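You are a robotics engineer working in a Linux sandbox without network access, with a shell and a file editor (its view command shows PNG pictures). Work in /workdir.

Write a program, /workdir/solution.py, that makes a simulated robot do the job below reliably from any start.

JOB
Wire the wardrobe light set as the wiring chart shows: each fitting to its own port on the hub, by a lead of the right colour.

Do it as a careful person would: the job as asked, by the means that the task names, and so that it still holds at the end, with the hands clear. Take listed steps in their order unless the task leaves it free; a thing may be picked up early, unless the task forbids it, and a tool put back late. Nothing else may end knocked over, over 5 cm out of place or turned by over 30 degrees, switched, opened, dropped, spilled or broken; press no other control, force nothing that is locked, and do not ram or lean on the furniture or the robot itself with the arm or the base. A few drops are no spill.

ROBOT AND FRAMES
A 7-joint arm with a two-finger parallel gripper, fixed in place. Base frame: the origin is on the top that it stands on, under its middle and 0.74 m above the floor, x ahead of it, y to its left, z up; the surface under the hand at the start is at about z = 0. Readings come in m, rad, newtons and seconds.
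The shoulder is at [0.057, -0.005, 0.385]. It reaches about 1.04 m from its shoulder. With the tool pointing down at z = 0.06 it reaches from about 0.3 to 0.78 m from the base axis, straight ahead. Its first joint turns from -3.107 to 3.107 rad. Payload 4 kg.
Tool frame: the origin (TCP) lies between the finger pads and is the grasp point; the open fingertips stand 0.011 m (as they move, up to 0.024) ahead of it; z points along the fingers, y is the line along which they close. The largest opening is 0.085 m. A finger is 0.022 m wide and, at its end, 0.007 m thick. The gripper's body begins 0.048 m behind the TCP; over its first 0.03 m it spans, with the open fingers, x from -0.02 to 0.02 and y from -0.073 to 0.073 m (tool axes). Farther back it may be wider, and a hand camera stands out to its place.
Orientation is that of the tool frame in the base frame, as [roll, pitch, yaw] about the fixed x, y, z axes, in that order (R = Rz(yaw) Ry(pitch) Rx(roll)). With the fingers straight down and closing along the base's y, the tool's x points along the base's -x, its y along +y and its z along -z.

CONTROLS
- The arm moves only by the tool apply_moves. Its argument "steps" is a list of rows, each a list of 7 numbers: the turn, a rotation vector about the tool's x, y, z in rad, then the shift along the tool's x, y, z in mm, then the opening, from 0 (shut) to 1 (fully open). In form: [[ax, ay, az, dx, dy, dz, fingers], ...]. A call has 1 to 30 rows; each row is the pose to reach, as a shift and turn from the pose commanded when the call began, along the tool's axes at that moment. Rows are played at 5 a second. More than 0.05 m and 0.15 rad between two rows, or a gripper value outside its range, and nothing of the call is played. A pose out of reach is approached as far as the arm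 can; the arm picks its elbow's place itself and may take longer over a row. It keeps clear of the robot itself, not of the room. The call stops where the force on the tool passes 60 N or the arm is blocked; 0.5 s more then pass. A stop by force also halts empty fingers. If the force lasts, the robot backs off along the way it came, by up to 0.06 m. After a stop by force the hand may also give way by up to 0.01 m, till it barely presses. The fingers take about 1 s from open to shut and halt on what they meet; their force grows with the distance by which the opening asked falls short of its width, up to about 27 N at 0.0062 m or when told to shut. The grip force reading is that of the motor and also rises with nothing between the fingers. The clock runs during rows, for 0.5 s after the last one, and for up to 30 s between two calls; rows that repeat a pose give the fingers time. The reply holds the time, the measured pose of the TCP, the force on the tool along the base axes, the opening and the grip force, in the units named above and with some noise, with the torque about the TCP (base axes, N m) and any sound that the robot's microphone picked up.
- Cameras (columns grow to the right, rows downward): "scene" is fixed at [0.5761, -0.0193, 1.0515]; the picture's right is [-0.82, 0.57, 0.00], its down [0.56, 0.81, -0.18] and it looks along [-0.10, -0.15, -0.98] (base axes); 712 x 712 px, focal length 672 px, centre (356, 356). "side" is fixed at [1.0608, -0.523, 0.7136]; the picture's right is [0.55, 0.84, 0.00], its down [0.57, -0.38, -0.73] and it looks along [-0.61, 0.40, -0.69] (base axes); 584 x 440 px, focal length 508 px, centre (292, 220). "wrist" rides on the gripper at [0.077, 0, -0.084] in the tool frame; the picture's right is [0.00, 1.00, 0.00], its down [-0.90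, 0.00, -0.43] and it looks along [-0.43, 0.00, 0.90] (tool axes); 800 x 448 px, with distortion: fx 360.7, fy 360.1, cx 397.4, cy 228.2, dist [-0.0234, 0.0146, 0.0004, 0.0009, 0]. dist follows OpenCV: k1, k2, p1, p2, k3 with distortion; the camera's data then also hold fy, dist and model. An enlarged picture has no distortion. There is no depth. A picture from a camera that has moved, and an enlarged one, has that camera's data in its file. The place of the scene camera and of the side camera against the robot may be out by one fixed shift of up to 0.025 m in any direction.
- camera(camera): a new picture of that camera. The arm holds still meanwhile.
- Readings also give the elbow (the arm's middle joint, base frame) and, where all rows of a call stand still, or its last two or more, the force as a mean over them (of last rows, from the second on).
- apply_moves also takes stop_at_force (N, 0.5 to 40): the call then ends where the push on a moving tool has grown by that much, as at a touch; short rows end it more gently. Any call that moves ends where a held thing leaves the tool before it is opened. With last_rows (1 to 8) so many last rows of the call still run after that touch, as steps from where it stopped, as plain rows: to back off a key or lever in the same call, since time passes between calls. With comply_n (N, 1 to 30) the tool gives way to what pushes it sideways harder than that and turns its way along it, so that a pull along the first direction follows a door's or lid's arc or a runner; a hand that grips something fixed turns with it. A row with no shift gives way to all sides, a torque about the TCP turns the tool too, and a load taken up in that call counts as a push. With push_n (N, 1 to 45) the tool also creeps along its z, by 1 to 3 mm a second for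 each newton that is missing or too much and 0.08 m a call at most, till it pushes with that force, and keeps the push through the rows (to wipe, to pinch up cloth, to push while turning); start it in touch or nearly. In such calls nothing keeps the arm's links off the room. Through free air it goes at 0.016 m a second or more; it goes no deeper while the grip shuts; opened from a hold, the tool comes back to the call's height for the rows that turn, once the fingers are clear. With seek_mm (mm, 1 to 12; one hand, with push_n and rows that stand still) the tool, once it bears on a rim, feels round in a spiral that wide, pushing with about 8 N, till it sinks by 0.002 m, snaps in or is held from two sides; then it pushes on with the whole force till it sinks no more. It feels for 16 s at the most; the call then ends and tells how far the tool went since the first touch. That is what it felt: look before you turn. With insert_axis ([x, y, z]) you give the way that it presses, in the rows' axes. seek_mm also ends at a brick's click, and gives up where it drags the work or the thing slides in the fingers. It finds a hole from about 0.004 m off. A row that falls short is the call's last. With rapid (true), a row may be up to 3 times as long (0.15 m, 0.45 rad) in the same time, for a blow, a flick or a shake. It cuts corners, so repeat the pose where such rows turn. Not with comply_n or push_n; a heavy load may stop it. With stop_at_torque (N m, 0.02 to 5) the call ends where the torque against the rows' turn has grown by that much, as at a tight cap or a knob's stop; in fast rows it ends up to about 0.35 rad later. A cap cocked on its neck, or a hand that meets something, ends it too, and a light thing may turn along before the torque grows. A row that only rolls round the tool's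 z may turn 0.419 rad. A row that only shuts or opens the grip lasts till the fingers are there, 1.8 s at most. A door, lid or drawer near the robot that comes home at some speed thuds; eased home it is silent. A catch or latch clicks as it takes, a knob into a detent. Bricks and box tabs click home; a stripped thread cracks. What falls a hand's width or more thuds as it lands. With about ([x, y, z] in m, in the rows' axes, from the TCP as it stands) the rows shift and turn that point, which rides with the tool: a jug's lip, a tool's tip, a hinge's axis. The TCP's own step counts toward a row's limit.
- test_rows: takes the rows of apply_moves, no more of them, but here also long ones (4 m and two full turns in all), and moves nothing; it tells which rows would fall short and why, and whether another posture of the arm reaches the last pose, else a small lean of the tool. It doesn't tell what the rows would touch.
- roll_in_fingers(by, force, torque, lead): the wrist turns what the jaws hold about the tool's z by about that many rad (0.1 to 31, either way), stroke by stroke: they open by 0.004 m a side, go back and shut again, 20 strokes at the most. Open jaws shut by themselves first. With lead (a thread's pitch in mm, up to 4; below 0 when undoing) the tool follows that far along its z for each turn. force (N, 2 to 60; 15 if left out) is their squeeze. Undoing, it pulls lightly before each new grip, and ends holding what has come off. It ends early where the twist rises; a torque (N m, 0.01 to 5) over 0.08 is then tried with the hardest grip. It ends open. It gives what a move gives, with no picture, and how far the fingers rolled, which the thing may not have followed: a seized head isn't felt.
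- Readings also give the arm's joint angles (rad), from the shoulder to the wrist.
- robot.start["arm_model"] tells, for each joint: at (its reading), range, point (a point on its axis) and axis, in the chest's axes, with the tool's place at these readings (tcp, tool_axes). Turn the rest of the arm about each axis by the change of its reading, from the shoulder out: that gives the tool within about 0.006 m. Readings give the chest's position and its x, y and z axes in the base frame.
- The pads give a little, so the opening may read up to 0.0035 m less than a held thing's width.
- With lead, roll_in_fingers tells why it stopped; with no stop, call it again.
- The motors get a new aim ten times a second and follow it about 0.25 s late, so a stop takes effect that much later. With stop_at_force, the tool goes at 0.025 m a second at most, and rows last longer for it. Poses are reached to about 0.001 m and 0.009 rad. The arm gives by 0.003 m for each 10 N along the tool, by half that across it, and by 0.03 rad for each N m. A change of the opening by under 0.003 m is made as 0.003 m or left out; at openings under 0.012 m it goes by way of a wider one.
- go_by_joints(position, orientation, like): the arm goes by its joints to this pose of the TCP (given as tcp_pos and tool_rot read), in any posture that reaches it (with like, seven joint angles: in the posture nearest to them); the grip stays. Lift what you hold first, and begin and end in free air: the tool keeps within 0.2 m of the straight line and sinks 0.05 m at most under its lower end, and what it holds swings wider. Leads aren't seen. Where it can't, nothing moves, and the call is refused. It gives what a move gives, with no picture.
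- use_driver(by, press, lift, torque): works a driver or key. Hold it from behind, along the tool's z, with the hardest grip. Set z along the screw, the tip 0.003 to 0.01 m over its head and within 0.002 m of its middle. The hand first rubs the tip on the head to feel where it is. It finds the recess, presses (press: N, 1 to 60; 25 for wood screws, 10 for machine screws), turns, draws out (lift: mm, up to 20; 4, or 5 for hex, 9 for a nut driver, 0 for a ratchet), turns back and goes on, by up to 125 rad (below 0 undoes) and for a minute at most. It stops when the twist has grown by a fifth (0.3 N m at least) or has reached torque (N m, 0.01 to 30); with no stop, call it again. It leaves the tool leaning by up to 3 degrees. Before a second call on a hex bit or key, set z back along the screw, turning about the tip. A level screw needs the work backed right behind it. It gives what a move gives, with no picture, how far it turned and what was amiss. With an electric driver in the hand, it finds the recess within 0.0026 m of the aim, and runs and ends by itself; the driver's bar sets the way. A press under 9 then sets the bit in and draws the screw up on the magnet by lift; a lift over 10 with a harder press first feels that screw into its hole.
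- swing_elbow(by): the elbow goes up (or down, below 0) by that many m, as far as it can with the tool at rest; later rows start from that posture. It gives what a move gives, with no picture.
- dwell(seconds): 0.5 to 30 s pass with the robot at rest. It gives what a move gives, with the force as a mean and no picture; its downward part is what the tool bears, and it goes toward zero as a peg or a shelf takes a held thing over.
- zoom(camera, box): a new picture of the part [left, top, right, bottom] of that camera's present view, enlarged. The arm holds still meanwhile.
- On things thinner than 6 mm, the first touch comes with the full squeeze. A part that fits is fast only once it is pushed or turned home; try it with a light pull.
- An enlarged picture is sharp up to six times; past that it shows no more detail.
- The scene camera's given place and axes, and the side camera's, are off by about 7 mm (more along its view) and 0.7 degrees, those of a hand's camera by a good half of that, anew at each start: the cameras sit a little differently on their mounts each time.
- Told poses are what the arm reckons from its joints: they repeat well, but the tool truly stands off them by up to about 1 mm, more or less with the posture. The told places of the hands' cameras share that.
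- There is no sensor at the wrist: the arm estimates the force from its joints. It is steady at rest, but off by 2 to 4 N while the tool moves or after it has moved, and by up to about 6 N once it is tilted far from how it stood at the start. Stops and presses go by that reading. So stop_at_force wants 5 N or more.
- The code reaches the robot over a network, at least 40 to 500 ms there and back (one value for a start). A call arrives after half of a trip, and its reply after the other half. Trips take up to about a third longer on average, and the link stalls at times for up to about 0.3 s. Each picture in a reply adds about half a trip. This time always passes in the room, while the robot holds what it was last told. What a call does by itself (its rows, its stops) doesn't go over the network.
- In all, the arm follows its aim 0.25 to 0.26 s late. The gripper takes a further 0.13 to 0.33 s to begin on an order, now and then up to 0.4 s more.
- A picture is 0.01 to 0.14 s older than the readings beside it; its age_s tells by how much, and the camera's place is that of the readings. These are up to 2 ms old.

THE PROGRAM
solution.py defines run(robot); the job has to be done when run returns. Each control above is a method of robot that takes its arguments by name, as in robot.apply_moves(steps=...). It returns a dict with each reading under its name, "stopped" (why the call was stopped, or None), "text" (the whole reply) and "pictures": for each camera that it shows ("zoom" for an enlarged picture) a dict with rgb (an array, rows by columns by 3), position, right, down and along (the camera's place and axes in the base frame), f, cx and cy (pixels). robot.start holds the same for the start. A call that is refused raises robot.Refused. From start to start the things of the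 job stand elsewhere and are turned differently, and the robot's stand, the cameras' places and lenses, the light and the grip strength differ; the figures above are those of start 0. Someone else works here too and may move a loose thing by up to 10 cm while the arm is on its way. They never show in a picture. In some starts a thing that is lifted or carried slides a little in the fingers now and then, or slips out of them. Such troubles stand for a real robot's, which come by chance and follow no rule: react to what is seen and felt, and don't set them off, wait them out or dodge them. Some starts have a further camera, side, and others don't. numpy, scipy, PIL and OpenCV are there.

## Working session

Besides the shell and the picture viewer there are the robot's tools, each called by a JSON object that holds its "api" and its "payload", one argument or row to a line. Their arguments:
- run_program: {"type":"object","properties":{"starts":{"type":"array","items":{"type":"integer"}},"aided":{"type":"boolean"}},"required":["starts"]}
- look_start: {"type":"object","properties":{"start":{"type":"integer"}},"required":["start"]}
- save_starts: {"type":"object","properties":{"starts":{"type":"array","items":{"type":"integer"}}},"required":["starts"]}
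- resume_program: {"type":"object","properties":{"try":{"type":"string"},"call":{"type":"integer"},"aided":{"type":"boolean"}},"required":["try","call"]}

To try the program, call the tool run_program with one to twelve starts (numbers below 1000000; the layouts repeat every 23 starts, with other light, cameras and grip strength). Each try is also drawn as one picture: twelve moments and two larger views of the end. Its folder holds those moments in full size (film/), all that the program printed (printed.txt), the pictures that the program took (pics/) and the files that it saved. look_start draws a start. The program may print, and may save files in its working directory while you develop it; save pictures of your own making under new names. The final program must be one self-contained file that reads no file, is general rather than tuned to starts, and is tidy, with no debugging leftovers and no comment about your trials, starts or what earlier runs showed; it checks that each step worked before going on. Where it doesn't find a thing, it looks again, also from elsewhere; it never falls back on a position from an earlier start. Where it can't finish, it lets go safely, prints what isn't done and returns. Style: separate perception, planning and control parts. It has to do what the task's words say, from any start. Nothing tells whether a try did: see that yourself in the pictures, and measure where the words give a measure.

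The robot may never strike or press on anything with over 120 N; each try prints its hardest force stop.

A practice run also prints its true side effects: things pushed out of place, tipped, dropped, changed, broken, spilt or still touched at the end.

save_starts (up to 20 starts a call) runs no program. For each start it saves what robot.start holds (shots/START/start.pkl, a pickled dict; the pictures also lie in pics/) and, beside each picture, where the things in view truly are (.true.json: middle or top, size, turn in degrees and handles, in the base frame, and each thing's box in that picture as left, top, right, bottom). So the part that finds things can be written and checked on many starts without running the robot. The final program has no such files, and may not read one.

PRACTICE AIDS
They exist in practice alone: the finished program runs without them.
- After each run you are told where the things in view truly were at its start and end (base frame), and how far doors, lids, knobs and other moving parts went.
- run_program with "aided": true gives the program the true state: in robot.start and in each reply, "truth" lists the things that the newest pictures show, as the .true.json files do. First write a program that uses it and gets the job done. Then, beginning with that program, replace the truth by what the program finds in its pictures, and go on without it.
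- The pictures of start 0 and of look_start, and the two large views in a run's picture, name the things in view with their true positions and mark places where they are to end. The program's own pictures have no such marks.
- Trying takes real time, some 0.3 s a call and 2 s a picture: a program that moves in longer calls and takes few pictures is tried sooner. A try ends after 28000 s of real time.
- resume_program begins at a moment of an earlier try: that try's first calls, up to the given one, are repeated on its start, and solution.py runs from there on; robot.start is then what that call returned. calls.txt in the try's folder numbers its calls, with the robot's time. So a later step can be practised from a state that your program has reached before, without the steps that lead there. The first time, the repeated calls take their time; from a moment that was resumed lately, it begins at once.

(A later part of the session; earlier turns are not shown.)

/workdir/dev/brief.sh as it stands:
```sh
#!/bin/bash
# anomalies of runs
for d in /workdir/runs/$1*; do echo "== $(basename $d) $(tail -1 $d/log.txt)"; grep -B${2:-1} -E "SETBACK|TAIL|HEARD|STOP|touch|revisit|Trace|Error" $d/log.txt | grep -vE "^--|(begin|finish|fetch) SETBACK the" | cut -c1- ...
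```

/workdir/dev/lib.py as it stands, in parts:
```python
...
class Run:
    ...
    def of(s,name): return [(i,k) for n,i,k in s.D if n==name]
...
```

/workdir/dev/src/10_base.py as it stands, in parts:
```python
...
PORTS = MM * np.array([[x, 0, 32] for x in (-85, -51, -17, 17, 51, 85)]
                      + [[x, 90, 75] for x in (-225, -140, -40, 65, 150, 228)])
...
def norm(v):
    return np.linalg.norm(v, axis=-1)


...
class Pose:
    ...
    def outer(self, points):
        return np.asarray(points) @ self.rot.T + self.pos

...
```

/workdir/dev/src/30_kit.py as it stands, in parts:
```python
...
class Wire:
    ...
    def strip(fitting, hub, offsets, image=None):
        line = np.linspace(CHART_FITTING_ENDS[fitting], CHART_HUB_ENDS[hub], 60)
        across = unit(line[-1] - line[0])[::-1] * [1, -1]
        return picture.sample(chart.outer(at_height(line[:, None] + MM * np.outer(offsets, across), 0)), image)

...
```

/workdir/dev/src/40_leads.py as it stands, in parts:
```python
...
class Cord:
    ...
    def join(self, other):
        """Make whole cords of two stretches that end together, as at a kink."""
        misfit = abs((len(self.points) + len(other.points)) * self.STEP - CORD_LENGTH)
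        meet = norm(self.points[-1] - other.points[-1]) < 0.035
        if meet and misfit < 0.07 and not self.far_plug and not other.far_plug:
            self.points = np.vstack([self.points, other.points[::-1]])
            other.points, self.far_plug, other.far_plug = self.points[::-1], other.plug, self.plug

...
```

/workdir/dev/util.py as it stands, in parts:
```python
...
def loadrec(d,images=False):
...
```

{"api": "run_program", "payload": {
  "starts": [1046,1051,1100,1101,1102,1103,1104,1105,1106,1107,1108,1109]
}}

```text
start 1046: the program ran to its end; ended at 1445 s after 581 calls; force stops 0; side effects: none; picture: runs/024_start1046/film.png
truly, at the start (base frame, m): blue lead middle [0.113, 0.738, 0.002]; blue plug middle [0.196, 0.812, 0.006], turned -60.0 degrees; blue plug middle [0.218, 0.774, 0.006], turned -60.0 degrees; white lead middle [0.209, 0.744, 0.004]; white plug middle [0.323, 0.747, 0.006], turned -120.0 degrees; white plug middle [0.302, 0.709, 0.006], turned -120.0 degrees; red lead middle [0.211, 0.586, 0.002]; red plug middle [0.298, 0.655, 0.006], turned -63.0 degrees; red plug middle [0.318, 0.616, 0.006], turned -63.0 degrees; white lead middle [0.146, 0.267, 0.002]; white plug middle [0.254, 0.294, 0.006], turned -87.0 degrees; white plug middle [0.256, 0.25, 0.006], turned -87.0 degrees; blue lead middle [0.156, 0.194, 0.003]; blue plug middle [0.268, 0.195, 0.006], turned -100.0 degrees; blue plug middle [0.255, 0.143, 0.006], turned -105.0 degrees; white lead middle [0.242, 0.156, 0.002]
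truly, at the end (base frame, m): blue lead middle [0.263, 0.362, 0.033]; blue plug middle [0.297, 0.457, 0.032], turned -90.0 degrees; blue plug middle [0.387, 0.29, 0.075], turned -95.0 degrees; white lead middle [0.265, 0.403, 0.048]; white plug middle [0.297, 0.355, 0.032], turned -90.0 degrees; white plug middle [0.387, 0.375, 0.076], turned 91.0 degrees; red lead middle [0.251, 0.479, 0.033]; red plug middle [0.387, 0.48, 0.076], turned -90.0 degrees; red plug middle [0.297, 0.525, 0.032], turned -90.0 degrees; white lead middle [0.267, 0.525, 0.034]; white plug middle [0.297, 0.423, 0.032], turned -91.0 degrees; white plug middle [0.387, 0.58, 0.075], turned -90.0 degrees; blue lead middle [0.263, 0.592, 0.023]; blue plug middle [0.297, 0.491, 0.032], turned -90.0 degrees; blue plug middle [0.386, 0.665, 0.076], turned -90.0 degrees; white lead middle [0.256, 0.277, 0.028]
Wired: LEFT DOOR to A (blue).
Wired: SPOT to 1 (white).
Wired: DRIVER to IN (red).
Wired: DRAWER to 3 (white).
Wired: RIGHT DOOR to B (blue).
Wired: HINGE to 2 (white).

start 1051: the program ran to its end; ended at 1308 s after 597 calls; force stops 0; side effects: none; picture: runs/024_start1051/film.png
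truly, at the start (base frame, m): blue lead middle [0.322, 0.331, 0.002]; blue plug middle [0.428, 0.365, 0.006], turned -84.0 degrees; blue plug middle [0.433, 0.321, 0.006], turned -84.0 degrees; white lead middle [0.107, 0.263, 0.003]; white plug middle [0.218, 0.294, 0.006], turned -82.0 degrees; white plug middle [0.212, 0.254, 0.006], turned -82.0 degrees; red lead middle [0.184, 0.204, 0.002]; red plug middle [0.292, 0.176, 0.006], turned -116.0 degrees; red plug middle [0.273, 0.136, 0.006], turned -116.0 degrees; white lead middle [0.124, -0.234, 0.003]; white plug middle [0.216, -0.168, 0.005], turned -59.0 degrees; white plug middle [0.227, -0.206, 0.005], turned -61.0 degrees; blue lead middle [0.192, -0.292, 0.003]; blue plug middle [0.299, -0.264, 0.005], turned -86.0 degrees; blue plug middle [0.303, -0.305, 0.005], turned -90.0 degrees; white lead middle [0.126, -0.327, 0.002]
truly, at the end (base frame, m): blue lead middle [0.258, -0.106, 0.026]; blue plug middle [0.296, 0.007, 0.032], turned -89.0 degrees; blue plug middle [0.386, -0.16, 0.075], turned -89.0 degrees; white lead middle [0.252, 0.075, 0.029]; white plug middle [0.385, 0.13, 0.076], turned -89.0 degrees; white plug middle [0.297, -0.027, 0.032], turned -90.0 degrees; red lead middle [0.266, 0.013, 0.054]; red plug middle [0.387, 0.03, 0.075], turned -90.0 degrees; red plug middle [0.297, 0.075, 0.032], turned -90.0 degrees; white lead middle [0.255, -0.172, 0.028]; white plug middle [0.296, -0.061, 0.032], turned -89.0 degrees; white plug middle [0.386, -0.238, 0.075], turned -90.0 degrees; blue lead middle [0.255, 0.141, 0.032]; blue plug middle [0.297, 0.041, 0.032], turned 90.0 degrees; blue plug middle [0.386, 0.215, 0.076], turned -92.0 degrees; white lead middle [0.258, -0.11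, 0.039]
Wired: LEFT DOOR to A (blue).
Wired: SPOT to 1 (white).
Wired: DRIVER to IN (red).
Wired: DRAWER to 3 (white).
Wired: RIGHT DOOR to B (blue).
Wired: HINGE to 2 (white).

start 1100: the program ran to its end; ended at 1510 s after 644 calls; force stops 0; side effects: none; picture: runs/024_start1100/film.png
truly, at the start (base frame, m): blue lead middle [0.329, 0.791, 0.002]; blue plug middle [0.438, 0.815, 0.006], turned -89.0 degrees; blue plug middle [0.439, 0.771, 0.006], turned -89.0 degrees; white lead middle [0.13, 0.685, 0.002]; white plug middle [0.241, 0.68, 0.006], turned -104.0 degrees; white plug middle [0.23, 0.637, 0.006], turned -104.0 degrees; red lead middle [0.154, 0.507, 0.002]; red plug middle [0.248, 0.566, 0.006], turned -69.0 degrees; red plug middle [0.264, 0.525, 0.006], turned -69.0 degrees; white lead middle [0.156, 0.182, 0.002]; white plug middle [0.247, 0.246, 0.006], turned -66.0 degrees; white plug middle [0.265, 0.206, 0.006], turned -66.0 degrees; blue lead middle [0.205, 0.138, 0.004]; blue plug middle [0.306, 0.169, 0.009], turned -88.0 degrees; blue plug middle [0.321, 0.126, 0.006], turned -89.0 degrees; white lead middle [0.368, 0.156, 0.002]
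truly, at the end (base frame, m): blue lead middle [0.257, 0.593, 0.028]; blue plug middle [0.297, 0.491, 0.032], turned 90.0 degrees; blue plug middle [0.387, 0.665, 0.076], turned -91.0 degrees; white lead middle [0.249, 0.371, 0.037]; white plug middle [0.387, 0.375, 0.075], turned 90.0 degrees; white plug middle [0.297, 0.355, 0.032], turned 90.0 degrees; red lead middle [0.252, 0.494, 0.045]; red plug middle [0.297, 0.525, 0.032], turned -90.0 degrees; red plug middle [0.387, 0.48, 0.075], turned -90.0 degrees; white lead middle [0.266, 0.509, 0.035]; white plug middle [0.297, 0.423, 0.032], turned -90.0 degrees; white plug middle [0.387, 0.58, 0.076], turned -90.0 degrees; blue lead middle [0.271, 0.347, 0.039]; blue plug middle [0.387, 0.29, 0.075], turned 90.0 degrees; blue plug middle [0.296, 0.457, 0.032], turned -89.0 degrees; white lead middle [0.255, 0.278, 0.028]
Wired: LEFT DOOR to A (blue).
Wired: SPOT to 1 (white).
Wired: DRIVER to IN (red).
Wired: DRAWER to 3 (white).
Wired: RIGHT DOOR to B (blue).
Wired: HINGE to 2 (white).

start 1101: the program ran to its end; ended at 1124 s after 555 calls; force stops 0; side effects: none; picture: runs/024_start1101/film.png
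truly, at the start (base frame, m): blue lead middle [0.269, -0.316, 0.002]; blue plug middle [0.201, -0.227, 0.006], turned 26.0 degrees; blue plug middle [0.241, -0.208, 0.006], turned 26.0 degrees; white lead middle [0.346, -0.225, 0.002]; white plug middle [0.306, -0.122, 0.006], turned 10.0 degrees; white plug middle [0.349, -0.114, 0.006], turned 10.0 degrees; red lead middle [0.518, -0.097, 0.002]; red plug middle [0.406, -0.092, 0.006], turned 76.0 degrees; red plug middle [0.417, -0.049, 0.006], turned 76.0 degrees; white lead middle [0.666, 0.122, 0.002]; white plug middle [0.584, 0.198, 0.006], turned 36.0 degrees; white plug middle [0.62, 0.224, 0.006], turned 36.0 degrees; blue lead middle [0.721, 0.228, 0.002]; blue plug middle [0.638, 0.302, 0.006], turned 37.0 degrees; blue plug middle [0.674, 0.329, 0.006], turned 37.0 degrees; white lead middle [0.727, 0.433, 0.002]
truly, at the end (base frame, m): blue lead middle [0.379, -0.027, 0.03]; blue plug middle [0.434, 0.074, 0.032], turned 45.0 degrees; blue plug middle [0.247, 0.015, 0.076], turned 44.0 degrees; white lead middle [0.519, 0.108, 0.034]; white plug middle [0.452, 0.22, 0.076], turned 45.0 degrees; white plug middle [0.529, 0.171, 0.032], turned 45.0 degrees; red lead middle [0.47, 0.048, 0.04]; red plug middle [0.377, 0.146, 0.076], turned -135.0 degrees; red plug middle [0.409, 0.051, 0.032], turned -135.0 degrees; white lead middle [0.439, 0.02, 0.026]; white plug middle [0.307, 0.075, 0.075], turned 45.0 degrees; white plug middle [0.481, 0.123, 0.032], turned 44.0 degrees; blue lead middle [0.541, 0.151, 0.037]; blue plug middle [0.457, 0.099, 0.032], turned 45.0 degrees; blue plug middle [0.512, 0.28, 0.076], turned -135.0 degrees; white lead middle [0.595, 0.198, 0.025]
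Wired: LEFT DOOR to A (blue).
Wired: SPOT to 1 (white).
Wired: DRIVER to IN (red).
Wired: DRAWER to 3 (white).
Wired: RIGHT DOOR to B (blue).
Wired: HINGE to 2 (white).

start 1102: the program ran to its end; ended at 1283 s after 602 calls; force stops 0; side effects: none; picture: runs/024_start1102/film.png
truly, at the start (base frame, m): blue lead middle [0.301, -0.318, 0.002]; blue plug middle [0.223, -0.239, 0.006], turned 33.0 degrees; blue plug middle [0.259, -0.215, 0.006], turned 33.0 degrees; white lead middle [0.381, -0.125, 0.002]; white plug middle [0.271, -0.11, 0.006], turned 71.0 degrees; white plug middle [0.285, -0.068, 0.006], turned 71.0 degrees; red lead middle [0.545, -0.084, 0.002]; red plug middle [0.46, -0.012, 0.006], turned 38.0 degrees; red plug middle [0.495, 0.016, 0.006], turned 38.0 degrees; white lead middle [0.659, 0.154, 0.002]; white plug middle [0.586, 0.238, 0.006], turned 30.0 degrees; white plug middle [0.624, 0.26, 0.006], turned 30.0 degrees; blue lead middle [0.799, 0.238, 0.004]; blue plug middle [0.69, 0.254, 0.006], turned 66.0 degrees; blue plug middle [0.709, 0.312, 0.006], turned 59.0 degrees; white lead middle [0.8, 0.274, 0.004]
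truly, at the end (base frame, m): blue lead middle [0.562, 0.142, 0.027]; blue plug middle [0.457, 0.099, 0.032], turned 45.0 degrees; blue plug middle [0.512, 0.28, 0.076], turned 45.0 degrees; white lead middle [0.6, 0.198, 0.037]; white plug middle [0.505, 0.147, 0.032], turned -135.0 degrees; white plug middle [0.567, 0.335, 0.076], turned -135.0 degrees; red lead middle [0.473, 0.043, 0.037]; red plug middle [0.378, 0.145, 0.076], turned 45.0 degrees; red plug middle [0.409, 0.051, 0.032], turned -135.0 degrees; white lead middle [0.438, 0.019, 0.028]; white plug middle [0.307, 0.075, 0.076], turned 45.0 degrees; white plug middle [0.481, 0.123, 0.032], turned 45.0 degrees; blue lead middle [0.369, 0.002, 0.035]; blue plug middle [0.247, 0.015, 0.076], turned 45.0 degrees; blue plug middle [0.433, 0.074, 0.032], turned 44.0 degrees; white lead middle [0.563, 0.147, 0.042]
Wired: LEFT DOOR to A (blue).
Wired: SPOT to 1 (white).
Wired: DRIVER to IN (red).
Wired: DRAWER to 3 (white).
Wired: RIGHT DOOR to B (blue).
Wired: HINGE to 2 (white).

start 1103: the program ran to its end; ended at 1112 s after 548 calls; force stops 0; side effects: none; picture: runs/024_start1103/film.png
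truly, at the start (base frame, m): blue lead middle [0.326, 0.743, 0.002]; blue plug middle [0.417, 0.807, 0.006], turned -66.0 degrees; blue plug middle [0.435, 0.766, 0.006], turned -66.0 degrees; white lead middle [0.14, 0.636, 0.004]; white plug middle [0.243, 0.677, 0.005], turned -80.0 degrees; white plug middle [0.251, 0.633, 0.006], turned -80.0 degrees; red lead middle [0.238, 0.638, 0.006]; red plug middle [0.352, 0.648, 0.006], turned -114.0 degrees; red plug middle [0.335, 0.608, 0.005], turned -114.0 degrees; white lead middle [0.19, 0.252, 0.002]; white plug middle [0.283, 0.266, 0.006], turned -68.0 degrees; white plug middle [0.3, 0.225, 0.006], turned -68.0 degrees; blue lead middle [0.12, 0.229, 0.002]; blue plug middle [0.227, 0.197, 0.006], turned -118.0 degrees; blue plug middle [0.206, 0.159, 0.006], turned -118.0 degrees; white lead middle [0.3, 0.038, 0.002]
truly, at the end (base frame, m): blue lead middle [0.265, 0.577, 0.029]; blue plug middle [0.296, 0.491, 0.032], turned -90.0 degrees; blue plug middle [0.386, 0.665, 0.076], turned -90.0 degrees; white lead middle [0.262, 0.301, 0.029]; white plug middle [0.386, 0.212, 0.076], turned -91.0 degrees; white plug middle [0.297, 0.389, 0.032], turned -90.0 degrees; red lead middle [0.259, 0.48, 0.044]; red plug middle [0.297, 0.525, 0.032], turned -90.0 degrees; red plug middle [0.387, 0.48, 0.075], turned -90.0 degrees; white lead middle [0.269, 0.533, 0.029]; white plug middle [0.296, 0.423, 0.032], turned -90.0 degrees; white plug middle [0.386, 0.58, 0.076], turned -90.0 degrees; blue lead middle [0.26, 0.369, 0.037]; blue plug middle [0.296, 0.457, 0.032], turned -90.0 degrees; blue plug middle [0.386, 0.29, 0.076], turned 91.0 degrees; white lead middle [0.26, 0.402, 0.04]
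Wired: LEFT DOOR to A (blue).
Wired: SPOT to 1 (white).
Wired: DRIVER to IN (red).
Wired: DRAWER to 3 (white).
Wired: RIGHT DOOR to B (blue).
Wired: HINGE to 2 (white).

start 1104: the program ran to its end; ended at 1090 s after 527 calls; force stops 0; side effects: none; picture: runs/024_start1104/film.png
truly, at the start (base frame, m): blue lead middle [0.738, -0.147, 0.003]; blue plug middle [0.771, -0.255, 0.006], turned -175.0 degrees; blue plug middle [0.707, -0.258, 0.006], turned 171.0 degrees; white lead middle [0.701, -0.24, 0.002]; white plug middle [0.755, -0.337, 0.006], turned -164.0 degrees; white plug middle [0.713, -0.35, 0.006], turned -164.0 degrees; red lead middle [0.507, -0.139, 0.002]; red plug middle [0.581, -0.223, 0.006], turned -150.0 degrees; red plug middle [0.543, -0.245, 0.006], turned -150.0 degrees; white lead middle [0.254, -0.148, 0.002]; white plug middle [0.246, -0.259, 0.006], turned 165.0 degrees; white plug middle [0.203, -0.247, 0.006], turned 165.0 degrees; blue lead middle [0.154, -0.228, 0.002]; blue plug middle [0.182, -0.336, 0.006], turned -177.0 degrees; blue plug middle [0.138, -0.339, 0.006], turned -177.0 degrees; white lead middle [-0.026, -0.2, 0.002]
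truly, at the end (base frame, m): blue lead middle [0.351, -0.254, 0.027]; blue plug middle [0.457, -0.297, 0.032], turned -180.0 degrees; blue plug middle [0.29, -0.387, 0.075], turned 180.0 degrees; white lead middle [0.512, -0.255, 0.032]; white plug middle [0.58, -0.387, 0.075], turned 0.0 degrees; white plug middle [0.423, -0.297, 0.032], turned 180.0 degrees; red lead middle [0.482, -0.247, 0.033]; red plug middle [0.525, -0.297, 0.032], turned 179.0 degrees; red plug middle [0.48, -0.387, 0.076], turned -179.0 degrees; white lead middle [0.278, -0.256, 0.029]; white plug middle [0.389, -0.297, 0.032], turned -180.0 degrees; white plug middle [0.212, -0.387, 0.076], turned -180.0 degrees; blue lead middle [0.584, -0.296, 0.032]; blue plug middle [0.665, -0.386, 0.076], turned -179.0 degrees; blue plug middle [0.491, -0.297, 0.032], turned 179.0 degrees; white lead middle [0.325, -0.261, 0.035]
Wired: LEFT DOOR to A (blue).
Wired: SPOT to 1 (white).
Wired: DRIVER to IN (red).
Wired: DRAWER to 3 (white).
Wired: RIGHT DOOR to B (blue).
Wired: HINGE to 2 (white).

start 1105: the program ran to its end; ended at 1353 s after 589 calls; force stops 0; side effects: none; picture: runs/024_start1105/film.png
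truly, at the start (base frame, m): blue lead middle [0.236, -0.128, 0.002]; blue plug middle [0.15, -0.058, 0.006], turned 39.0 degrees; blue plug middle [0.184, -0.03, 0.006], turned 39.0 degrees; white lead middle [0.403, -0.101, 0.002]; white plug middle [0.296, -0.07, 0.006], turned 63.0 degrees; white plug middle [0.317, -0.031, 0.006], turned 63.0 degrees; red lead middle [0.492, -0.04, 0.002]; red plug middle [0.4, 0.022, 0.006], turned 44.0 degrees; red plug middle [0.431, 0.053, 0.006], turned 44.0 degrees; white lead middle [0.68, 0.161, 0.002]; white plug middle [0.594, 0.231, 0.006], turned 39.0 degrees; white plug middle [0.628, 0.259, 0.006], turned 39.0 degrees; blue lead middle [0.702, 0.254, 0.002]; blue plug middle [0.646, 0.35, 0.006], turned 19.0 degrees; blue plug middle [0.688, 0.364, 0.006], turned 19.0 degrees; white lead middle [0.616, 0.44, 0.002]
truly, at the end (base frame, m): blue lead middle [0.563, 0.216, 0.031]; blue plug middle [0.512, 0.351, 0.076], turned -135.0 degrees; blue plug middle [0.457, 0.169, 0.032], turned -134.0 degrees; white lead middle [0.588, 0.256, 0.028]; white plug middle [0.567, 0.406, 0.076], turned 45.0 degrees; white plug middle [0.505, 0.217, 0.032], turned 45.0 degrees; red lead middle [0.482, 0.143, 0.034]; red plug middle [0.409, 0.121, 0.032], turned 45.0 degrees; red plug middle [0.377, 0.217, 0.076], turned 45.0 degrees; white lead middle [0.438, 0.089, 0.028]; white plug middle [0.307, 0.145, 0.076], turned 43.0 degrees; white plug middle [0.481, 0.193, 0.032], turned 44.0 degrees; blue lead middle [0.388, 0.037, 0.032]; blue plug middle [0.247, 0.086, 0.076], turned 45.0 degrees; blue plug middle [0.434, 0.144, 0.032], turned 45.0 degrees; white lead middle [0.537, 0.184, 0.033]
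Wired: LEFT DOOR to A (blue).
Wired: SPOT to 1 (white).
Wired: DRIVER to IN (red).
Wired: DRAWER to 3 (white).
Wired: RIGHT DOOR to B (blue).
Wired: HINGE to 2 (white).

start 1106: the program ran to its end; ended at 1406 s after 626 calls; force stops 0; side effects: none; picture: runs/024_start1106/film.png
truly, at the start (base frame, m): blue lead middle [0.828, 0.213, 0.002]; blue plug middle [0.902, 0.129, 0.006], turned -150.0 degrees; blue plug middle [0.864, 0.107, 0.006], turned -150.0 degrees; white lead middle [0.755, 0.415, 0.002]; white plug middle [0.8, 0.313, 0.006], turned -167.0 degrees; white plug middle [0.757, 0.304, 0.006], turned -167.0 degrees; red lead middle [0.64, 0.419, 0.002]; red plug middle [0.648, 0.307, 0.006], turned 172.0 degrees; red plug middle [0.604, 0.313, 0.006], turned 172.0 degrees; white lead middle [0.393, 0.435, 0.002]; white plug middle [0.44, 0.335, 0.006], turned -166.0 degrees; white plug middle [0.398, 0.324, 0.006], turned -166.0 degrees; blue lead middle [0.306, 0.351, 0.002]; blue plug middle [0.296, 0.24, 0.006], turned 163.0 degrees; blue plug middle [0.253, 0.252, 0.006], turned 163.0 degrees; white lead middle [0.036, 0.39, 0.002]
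truly, at the end (base frame, m): blue lead middle [0.404, 0.278, 0.035]; blue plug middle [0.507, 0.253, 0.032], turned 1.0 degrees; blue plug middle [0.34, 0.163, 0.076], turned 0.0 degrees; white lead middle [0.448, 0.298, 0.039]; white plug middle [0.405, 0.253, 0.032], turned 0.0 degrees; white plug middle [0.425, 0.164, 0.076], turned 180.0 degrees; red lead middle [0.515, 0.296, 0.034]; red plug middle [0.575, 0.253, 0.032], turned 180.0 degrees; red plug middle [0.53, 0.163, 0.075], turned -180.0 degrees; white lead middle [0.576, 0.288, 0.037]; white plug middle [0.473, 0.253, 0.032], turned 179.0 degrees; white plug middle [0.63, 0.163, 0.076], turned -179.0 degrees; blue lead middle [0.627, 0.291, 0.028]; blue plug middle [0.541, 0.253, 0.032], turned 180.0 degrees; blue plug middle [0.715, 0.163, 0.075], turned 180.0 degrees; white lead middle [0.328, 0.295, 0.028]
Wired: LEFT DOOR to A (blue).
Wired: SPOT to 1 (white).
Wired: DRIVER to IN (red).
Wired: DRAWER to 3 (white).
Wired: RIGHT DOOR to B (blue).
Wired: HINGE to 2 (white).

start 1107: the program ran to its end; ended at 1392 s after 617 calls; force stops 0; side effects: none; picture: runs/024_start1107/film.png
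truly, at the start (base frame, m): blue lead middle [0.348, 0.243, 0.002]; blue plug middle [0.456, 0.215, 0.006], turned -116.0 degrees; blue plug middle [0.437, 0.175, 0.006], turned -116.0 degrees; white lead middle [0.434, 0.128, 0.002]; white plug middle [0.509, 0.042, 0.006], turned -169.0 degrees; white plug middle [0.466, 0.034, 0.006], turned -169.0 degrees; red lead middle [0.253, 0.046, 0.002]; red plug middle [0.364, 0.042, 0.006], turned -103.0 degrees; red plug middle [0.354, -0.001, 0.006], turned -103.0 degrees; white lead middle [0.003, -0.193, 0.002]; white plug middle [0.109, -0.226, 0.006], turned -119.0 degrees; white plug middle [0.088, -0.265, 0.006], turned -119.0 degrees; blue lead middle [-0.022, -0.321, 0.002]; blue plug middle [0.089, -0.329, 0.006], turned -106.0 degrees; blue plug middle [0.077, -0.372, 0.006], turned -106.0 degrees; white lead middle [-0.123, -0.425, 0.002]
truly, at the end (base frame, m): blue lead middle [0.145, -0.143, 0.027]; blue plug middle [0.25, -0.099, 0.032], turned -135.0 degrees; blue plug middle [0.195, -0.28, 0.076], turned -134.0 degrees; white lead middle [0.259, -0.025, 0.029]; white plug middle [0.4, -0.075, 0.075], turned -136.0 degrees; white plug middle [0.225, -0.122, 0.032], turned -136.0 degrees; red lead middle [0.229, -0.074, 0.04]; red plug middle [0.33, -0.146, 0.076], turned -135.0 degrees; red plug middle [0.298, -0.05, 0.032], turned -135.0 degrees; white lead middle [0.107, -0.206, 0.026]; white plug middle [0.14, -0.335, 0.075], turned -134.0 degrees; white plug middle [0.202, -0.146, 0.032], turned -136.0 degrees; blue lead middle [0.317, 0.013, 0.034]; blue plug middle [0.461, -0.015, 0.076], turned 45.0 degrees; blue plug middle [0.274, -0.074, 0.032], turned 45.0 degrees; white lead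 middle [0.132, -0.174, 0.034]
Setback: something lies where the fingers would go.
Wired: LEFT DOOR to A (blue).
Wired: SPOT to 1 (white).
Wired: DRIVER to IN (red).
Wired: DRAWER to 3 (white).
Wired: RIGHT DOOR to B (blue).
Wired: HINGE to 2 (white).

start 1108: the program ran to its end; ended at 1246 s after 564 calls; force stops 0; side effects: none; picture: runs/024_start1108/film.png
truly, at the start (base frame, m): blue lead middle [0.559, 0.111, 0.002]; blue plug middle [0.671, 0.111, 0.006], turned -102.0 degrees; blue plug middle [0.662, 0.068, 0.006], turned -102.0 degrees; white lead middle [0.475, 0.118, 0.003]; white plug middle [0.562, 0.05, 0.006], turned -135.0 degrees; white plug middle [0.531, 0.021, 0.006], turned -140.0 degrees; red lead middle [0.328, 0.123, 0.002]; red plug middle [0.408, 0.045, 0.006], turned -146.0 degrees; red plug middle [0.371, 0.02, 0.006], turned -146.0 degrees; white lead middle [0.031, -0.222, 0.003]; white plug middle [0.142, -0.212, 0.006], turned -97.0 degrees; white plug middle [0.135, -0.257, 0.006], turned -97.0 degrees; blue lead middle [0.074, -0.266, 0.002]; blue plug middle [0.166, -0.331, 0.006], turned -137.0 degrees; blue plug middle [0.133, -0.36, 0.006], turned -135.0 degrees; white lead middle [0.058, -0.436, 0.002]
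truly, at the end (base frame, m): blue lead middle [0.382, 0.027, 0.035]; blue plug middle [0.531, -0.015, 0.075], turned -135.0 degrees; blue plug middle [0.344, -0.074, 0.032], turned -135.0 degrees; white lead middle [0.352, -0.046, 0.038]; white plug middle [0.471, -0.075, 0.076], turned 44.0 degrees; white plug middle [0.296, -0.122, 0.032], turned -136.0 degrees; red lead middle [0.352, -0.022, 0.03]; red plug middle [0.369, -0.051, 0.032], turned -135.0 degrees; red plug middle [0.401, -0.146, 0.075], turned -135.0 degrees; white lead middle [0.208, -0.183, 0.027]; white plug middle [0.249, -0.171, 0.032], turned 45.0 degrees; white plug middle [0.326, -0.22, 0.075], turned -135.0 degrees; blue lead middle [0.238, -0.137, 0.027]; blue plug middle [0.266, -0.28, 0.075], turned -135.0 degrees; blue plug middle [0.321, -0.099, 0.032], turned -135.0 degrees; white lead middle [0.166, -0.195, 0.027]
Wired: LEFT DOOR to A (blue).
Wired: SPOT to 1 (white).
Wired: DRIVER to IN (red).
Wired: DRAWER to 3 (white).
Wired: RIGHT DOOR to B (blue).
Wired: HINGE to 2 (white).

start 1109: the program ran to its end; ended at 1443 s after 594 calls; force stops 0; side effects: none; picture: runs/024_start1109/film.png
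truly, at the start (base frame, m): blue lead middle [0.185, 0.799, 0.002]; blue plug middle [0.289, 0.84, 0.006], turned -80.0 degrees; blue plug middle [0.297, 0.797, 0.006], turned -80.0 degrees; white lead middle [0.278, 0.759, 0.002]; white plug middle [0.389, 0.781, 0.006], turned -95.0 degrees; white plug middle [0.385, 0.737, 0.006], turned -95.0 degrees; red lead middle [0.101, 0.661, 0.002]; red plug middle [0.213, 0.666, 0.006], turned -99.0 degrees; red plug middle [0.206, 0.622, 0.006], turned -99.0 degrees; white lead middle [0.181, 0.278, 0.002]; white plug middle [0.292, 0.27, 0.006], turned -105.0 degrees; white plug middle [0.28, 0.228, 0.006], turned -105.0 degrees; blue lead middle [0.248, 0.186, 0.002]; blue plug middle [0.359, 0.193, 0.006], turned -98.0 degrees; blue plug middle [0.353, 0.149, 0.006], turned -98.0 degrees; white lead middle [0.322, 0.081, 0.002]
truly, at the end (base frame, m): blue lead middle [0.265, 0.601, 0.034]; blue plug middle [0.387, 0.665, 0.076], turned 90.0 degrees; blue plug middle [0.297, 0.491, 0.032], turned 90.0 degrees; white lead middle [0.256, 0.4, 0.039]; white plug middle [0.387, 0.375, 0.076], turned 89.0 degrees; white plug middle [0.295, 0.355, 0.032], turned 90.0 degrees; red lead middle [0.268, 0.54, 0.032]; red plug middle [0.387, 0.48, 0.076], turned 88.0 degrees; red plug middle [0.296, 0.525, 0.032], turned -90.0 degrees; white lead middle [0.264, 0.503, 0.028]; white plug middle [0.296, 0.423, 0.032], turned -90.0 degrees; white plug middle [0.387, 0.58, 0.075], turned -90.0 degrees; blue lead middle [0.253, 0.351, 0.028]; blue plug middle [0.297, 0.457, 0.032], turned -90.0 degrees; blue plug middle [0.386, 0.29, 0.076], turned -90.0 degrees; white lead middle [0.269, 0.275, 0.037]
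Wired: LEFT DOOR to A (blue).
Wired: SPOT to 1 (white).
Wired: DRIVER to IN (red).
Wired: DRAWER to 3 (white).
Wired: RIGHT DOOR to B (blue).
Wired: HINGE to 2 (white).
```

```bash
cd /workdir/dev; ./brief.sh 024 0 120 | awk '/^==/{print; next} {c[$3]++; print}' | grep -v TAIL | head -60; for d in ../runs/024_*; do echo -n "$(basename $d) tails $(grep -c TAIL $d/log.txt) final gaps: "; grep "gap \['body" $d/log.txt | tail -12 | awk '{printf "%s ", $5}'; echo; done; ls ../runs/024_start1109 ../runs/024_start1109/film; df -h /workdir | tail -1
```

```text
== 024_start1046 [581 2032s] END
[1 1s] STOP stopped in row 3: the arm was blocked (arm near the robot's body); the commanded pose is n [-0.2  0.3  0.3]
== 024_start1051 [596 1945s] END
[11 38s] call SETBACK go_by_joints was refused: it found no way there; nothing moved
== 024_start1100 [644 2182s] END
[55 282s] touch [-4.   0.1 20.4]
== 024_start1101 [555 1807s] END
== 024_start1102 [602 1974s] END
== 024_start1103 [547 1798s] END
[350 1235s] call SETBACK go_by_joints was refused: it found no way there; nothing moved
== 024_start1104 [527 1762s] END
[418 1477s] touch [-2.4  0.  18.4]
[426 1496s] touch [-2.3  0.3 18.3]
== 024_start1105 [589 1951s] END
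== 024_start1106 [626 2012s] END
== 024_start1107 [617 2053s] END
[183 786s] fetch SETBACK something lies where the fingers would go
[183 786s] finish SETBACK something lies where the fingers would go
== 024_start1108 [564 1958s] END
== 024_start1109 [594 2050s] END
024_start1046 tails 0 final gaps: -0.5 -0.4 -0.4 -0.4 -0.3 -0.3 -0.5 -0.6 -0.5 -0.5 -0.8 -0.5 
024_start1051 tails 0 final gaps: -0.1 -0.2 0.5 -0.3 0.3 0.3 0.9 -0.4 -0.1 -0.4 0.1 -0.5 
024_start1100 tails 1 final gaps: -0.3 -0.3 0.6 -0.1 -0.2 -0.2 -0.2 -0.4 0.2 -0.2 -0.6 -0.3 
024_start1101 tails 0 final gaps: 1.2 0.0 0.1 -0.1 -0.1 0.1 -0.1 0.2 0.2 0.4 -0.2 0.5 
024_start1102 tails 0 final gaps: 0.1 0.0 0.1 0.2 1.4 0.1 1.1 0.2 0.2 -0.1 -0.2 -0.1 
024_start1103 tails 0 final gaps: 0.0 0.2 0.2 0.3 0.1 0.2 0.2 -0.3 0.3 0.0 -0.1 -0.5 
024_start1104 tails 0 final gaps: 0.4 0.0 -0.4 -0.2 -0.1 -0.0 0.4 -0.5 -0.2 -0.3 -0.3 -0.1 
024_start1105 tails 1 final gaps: 0.6 1.6 0.6 1.6 0.7 0.8 2.4 -0.2 0.7 0.6 1.3 0.4 
024_start1106 tails 0 final gaps: -0.4 -0.4 0.8 0.0 -0.2 -0.0 -0.5 -0.3 -0.6 0.0 -0.2 -0.2 
024_start1107 tails 0 final gaps: -0.1 1.3 1.0 -0.0 -0.2 0.5 -0.1 -0.3 0.4 3.1 -0.5 1.0 
024_start1108 tails 0 final gaps: -0.2 0.6 -0.2 1.0 -0.3 -0.4 -0.2 -0.1 -0.3 -0.6 -0.6 -0.8 
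024_start1109 tails 0 final gaps: 0.3 -0.1 -0.1 0.7 0.2 1.0 -0.1 -0.3 -0.1 0.6 0.5 0.4 
../runs/024_start1109:
calls.txt
dump.pkl
film
film.png
log.txt
map_0037.jpg
map_0065.jpg
map_0108.jpg
map_0140.jpg
map_0185.jpg
map_0219.jpg
map_0232.jpg
map_0279.jpg
map_0313.jpg
map_0347.jpg
map_0380.jpg
map_0421.jpg
map_0449.jpg
map_0494.jpg
map_0525.jpg
map_0551.jpg
pics
printed.txt
rec.pkl
solution.py

../runs/024_start1109/film:
00_0s.png
01_39s.png
02_77s.png
03_149s.png
04_223s.png
05_332s.png
06_465s.png
07_659s.png
08_855s.png
09_1062s.png
10_1253s.png
11_1443s.png
/dev/vda        252G  7.2G   75G   9% /
```

View /workdir/runs/024_start1109/film.png

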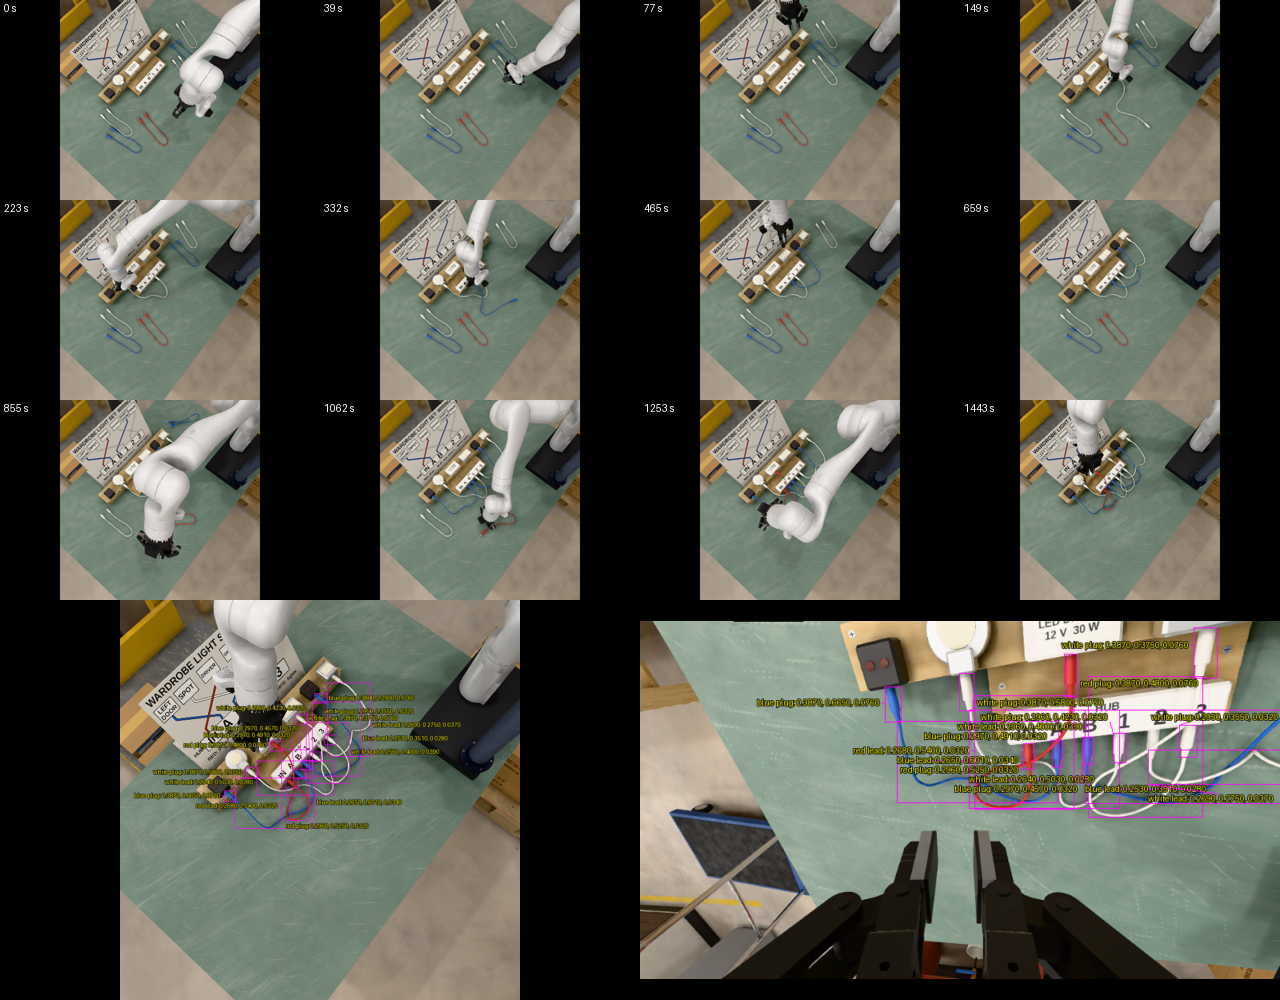

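```bash
cd /workdir/dev; python - <<'E'
from lib import *
import os
for d in sorted(glob.glob('/workdir/runs/024_*')):
    L=loadrec(os.path.basename(d)); c=Counter(h.strip() for l in L for h in re.findall('heard: (.*)',l[2].get('text','')))
    print(os.path.basename(d),dict(c))
E
grep -A7 "line_up 3" ../runs/024_start1109/log.txt | cut -c1-330; tail -16 ../runs/024_start1109/log.txt | cut -c1-150; tail -22 ../runs/024_start1105/log.txt | cut -c1-150
```

```text
024_start1046 {'snap': 12}
024_start1051 {'snap': 12}
024_start1100 {'snap': 12}
024_start1101 {'snap': 12}
024_start1102 {'snap': 12}
024_start1103 {'snap': 12}
024_start1104 {'snap': 12}
024_start1105 {'snap': 12}
024_start1106 {'snap': 12}
024_start1107 {'snap': 12}
024_start1108 {'snap': 12}
024_start1109 {'snap': 12}
[537 1916s] line_up 3 roll 0.00 hole [-0.7 -0.4 -0.4]
[541 1930s] wiggle None [-0.3 -0.5 -0.6] F [-0.5 -6.   0.4]
[542 1932s] gap [] 4.2 [-0.    -0.002]
[545 1938s] press 0.0108 [-0.0, 1.1, 0.1] F[1, -9, 3] s0 | [0.1, 4.2, -0.0] F[2, -10, 2] s1 | [0.1, 4.2, -0.1] F[1, 1, 1] s1
[548 1942s] gap ['body'] 0.4 [-0.     0.007]
[548 1942s] DID begin [0, 1, 2, 3, 4, 5, 6, 7, 8, 10, 11] 
[551 1949s] scene 1 w-4,-312:348
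[555 1956s] piece white True [-0.0014  0.4415  0.006 ] moved [ 0.8 -1.   0.5] axis [-0.9832 -0.1824 -0.0002] clutter 0.00
[579 2032s] gap ['body'] -0.6 [ 0.004 -0.007]
[579 2032s] DID finish [0, 1, 2, 3, 4, 5, 6, 7, 8, 9, 10, 11] 
[581 2035s] gap ['body'] 0.3 [0.015 0.035]
[582 2036s] gap ['body'] -0.1 [0.02  0.042]
[583 2037s] gap ['body'] -0.1 [0.009 0.057]
[584 2038s] gap ['body'] 0.7 [0.001 0.023]
[585 2039s] gap ['body'] 0.2 [-0.009  0.049]
[586 2040s] gap ['body'] 1.0 [-0.004  0.044]
[587 2041s] gap ['body'] -0.1 [ 0.015 -0.015]
[588 2042s] gap ['body'] -0.3 [-0.026  0.032]
[589 2043s] gap ['body'] -0.1 [-0.013 -0.02 ]
[591 2047s] gap ['body'] 0.6 [-0.043 -0.094]
[592 2048s] gap ['body'] 0.5 [ 0.012 -0.117]
[593 2049s] gap ['body'] 0.4 [ 0.032 -0.094]
[593 2049s] DID inspect [0, 1, 2, 3, 4, 5, 6, 7, 8, 9, 10, 11] 
[594 2050s] END
[562 1919s] press 0.0109 [-0.1, 0.6, 0.3] F[-2, -13, -3] s0 | [-0.2, 4.2, 0.4] F[-3, -12, 1] s1 | [-0.1, 4.2, 0.4] F[0, -3, -1] s1
[565 1922s] gap ['body'] 0.2 [-0.009 -0.014]
[565 1922s] DID finish [0, 1, 2, 3, 4, 5, 6, 7, 8, 9, 10, 11] 
[567 1925s] gap ['body'] 0.6 [-0.003 -0.007]
[568 1926s] gap ['body'] 1.5 [ 0.008 -0.012]
[569 1927s] gap ['body'] 0.5 [-0.01  -0.008]
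[570 1928s] gap ['body'] 0.5 [ 0.011 -0.013]
[571 1929s] gap ['body'] 0.6 [-0.002  0.009]
[572 1930s] gap ['body'] 0.6 [-0.001 -0.027]
[573 1931s] gap ['body'] 1.6 [-0.001 -0.062]
[574 1932s] gap ['body'] 0.6 [ 0.008 -0.012]
[575 1933s] gap ['body'] 1.6 [-0.008 -0.063]
[576 1933s] gap ['body'] 0.7 [-0.001 -0.039]
[577 1935s] gap ['body'] 0.8 [ 0.029 -0.079]
[580 1939s] gap ['body'] 2.4 [-0.01   0.139]
[581 1940s] gap ['body'] -0.2 [-0.017 -0.045]
[582 1941s] gap ['body'] 0.7 [ 0.016 -0.054]
[583 1942s] gap ['body'] 0.6 [-0.001 -0.053]
[585 1946s] gap ['body'] 1.3 [ 0.012 -0.008]
[588 1950s] gap ['body'] 0.4 [0.013 0.031]
[588 1950s] DID inspect [0, 1, 2, 3, 4, 5, 6, 7, 8, 9, 10, 11] 
[589 1951s] END
```

```bash
cd /workdir/dev; python - <<'E'
from lib import *
import os
rows=[]
for d in sorted(glob.glob('/workdir/runs/024_*')):
    R=Run(os.path.basename(d)); vals=[l for l in open(d+'/log.txt') if '] gap ' in l]; ks=R.of('gap'); by={}
    for (i,k),l in zip(ks,vals):
        if k['parts']:
            port=int(norm(R.kit.outer(PORTS)-k['mouth']).argmin()); v=l.split()[4]
            by.setdefault(port,[]).append(None if v=='None' else float(v))
    print(os.path.basename(d)[4:],' '.join(f"{p}:"+'/'.join(str(x) for x in v) for p,v in sorted(by.items())))
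E
```

```text
start1046 0:-0.9/-0.5 1:-0.5/-0.4 2:-0.7/-0.4 3:-0.7/-0.4 4:-0.6/-0.3 5:-0.6/-0.3 6:-0.5/-0.5 7:-1.2/-0.5 8:-0.9/-0.8 9:-0.6/-0.5 10:-0.9/-0.6 11:-0.7/-0.5
start1051 0:-0.3/-0.1 1:-0.8/-0.2 2:-0.2/0.5 3:-0.7/-0.3 4:0.1/0.3 5:-0.4/0.3 6:-1.1/-0.4 7:0.3/0.9 8:-0.8/0.1 9:-0.9/-0.5 10:-0.5/-0.4 11:1.1/-0.1
start1100 0:-0.6/-0.3 1:-0.5/-0.3 2:0.2/0.6 3:1.4/-0.1 4:-0.3/-0.2 5:2.6/-0.2/-0.2 6:-1.1/-0.2 7:-0.9/-0.2 8:-0.8/-0.6 9:-0.7/-0.3 10:-1.2/-0.4 11:0.1/0.2
start1101 0:-0.8/-0.1 1:0.3/1.2/0.5 2:-1.2/0.0 3:-0.4/0.1 4:-0.3/-0.1 5:-1.1/-0.1 6:-0.5/0.4 7:-0.6/0.1 8:-0.9/-0.1 9:-0.5/0.2 10:-0.7/0.2 11:0.4/-0.2
start1102 0:-0.3/-0.0 1:-0.4/0.1 2:-0.9/0.0 3:-0.7/0.1 4:-0.7/0.2 5:-0.4/1.4/-0.2 6:-0.4/-0.1 7:-0.5/0.1 8:0.5/1.1 9:-0.3/0.2 10:-0.9/0.2 11:-0.1/-0.1
start1103 0:-0.9/0.0 1:-0.2/0.2 2:-0.6/0.2 3:-0.2/0.3 4:-0.6/0.1 5:-0.0/0.2 6:-0.8/-0.1 7:-0.9/0.2 8:-0.4/-0.3 9:-0.3/-0.5 10:-0.5/0.3 11:-0.2/0.0
start1104 0:-0.4/0.4 1:-0.8/0.0 2:-0.9/-0.4 3:-1.0/-0.2 4:-0.2/-0.1 5:0.0/-0.0 6:-0.0/0.4 7:-1.0/-0.5 8:-0.8/-0.2 9:-0.7/-0.3 10:-0.9/-0.3 11:-0.5/-0.1
start1105 0:-1.0/0.6 1:0.1/1.5/2.4/1.3/0.4 2:-0.7/0.5 3:-0.7/0.5 4:-1.4/0.6 5:-0.8/0.6 6:-0.8/-0.2 7:2.0/0.6/1.6/0.7 8:-0.4/0.6 9:0.2/1.6/0.6 10:-1.0/0.7 11:1.3/0.8
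start1106 0:-0.7/-0.4 1:-0.8/-0.4 2:-0.6/0.8 3:-0.7/0.0 4:0.7/-0.2 5:-0.7/-0.0 6:-1.1/-0.5 7:-1.1/-0.3 8:-0.8/-0.6 9:0.0/0.0 10:-1.3/-0.2 11:0.3/-0.2
start1107 0:-1.0/0.3 1:-0.9/0.0 2:-0.5/-0.1 3:0.5/1.3/3.1/1.0 4:0.2/1.0 5:-0.4/-0.0 6:-1.2/-0.2 7:-0.7/0.5 8:-1.1/-0.5 9:-0.6/-0.1 10:-0.9/-0.3 11:0.3/0.4
start1108 0:-0.9/-0.2 1:-0.3/0.6 2:-0.4/-0.2 3:0.1/1.0 4:-0.7/-0.3 5:-0.8/-0.4 6:-1.2/-0.2 7:-0.4/-0.1 8:-0.5/-0.8 9:-0.9/-0.3 10:-1.1/-0.6 11:-1.0/-0.6
start1109 0:-0.3/0.3 1:-0.5/-0.1 2:-0.2/-0.1 3:0.2/0.7 4:-0.3/0.2 5:0.4/1.0 6:-1.2/0.6 7:-0.7/-0.1 8:-1.1/0.5 9:-0.6/0.4 10:-0.7/-0.3 11:-0.8/-0.1
```

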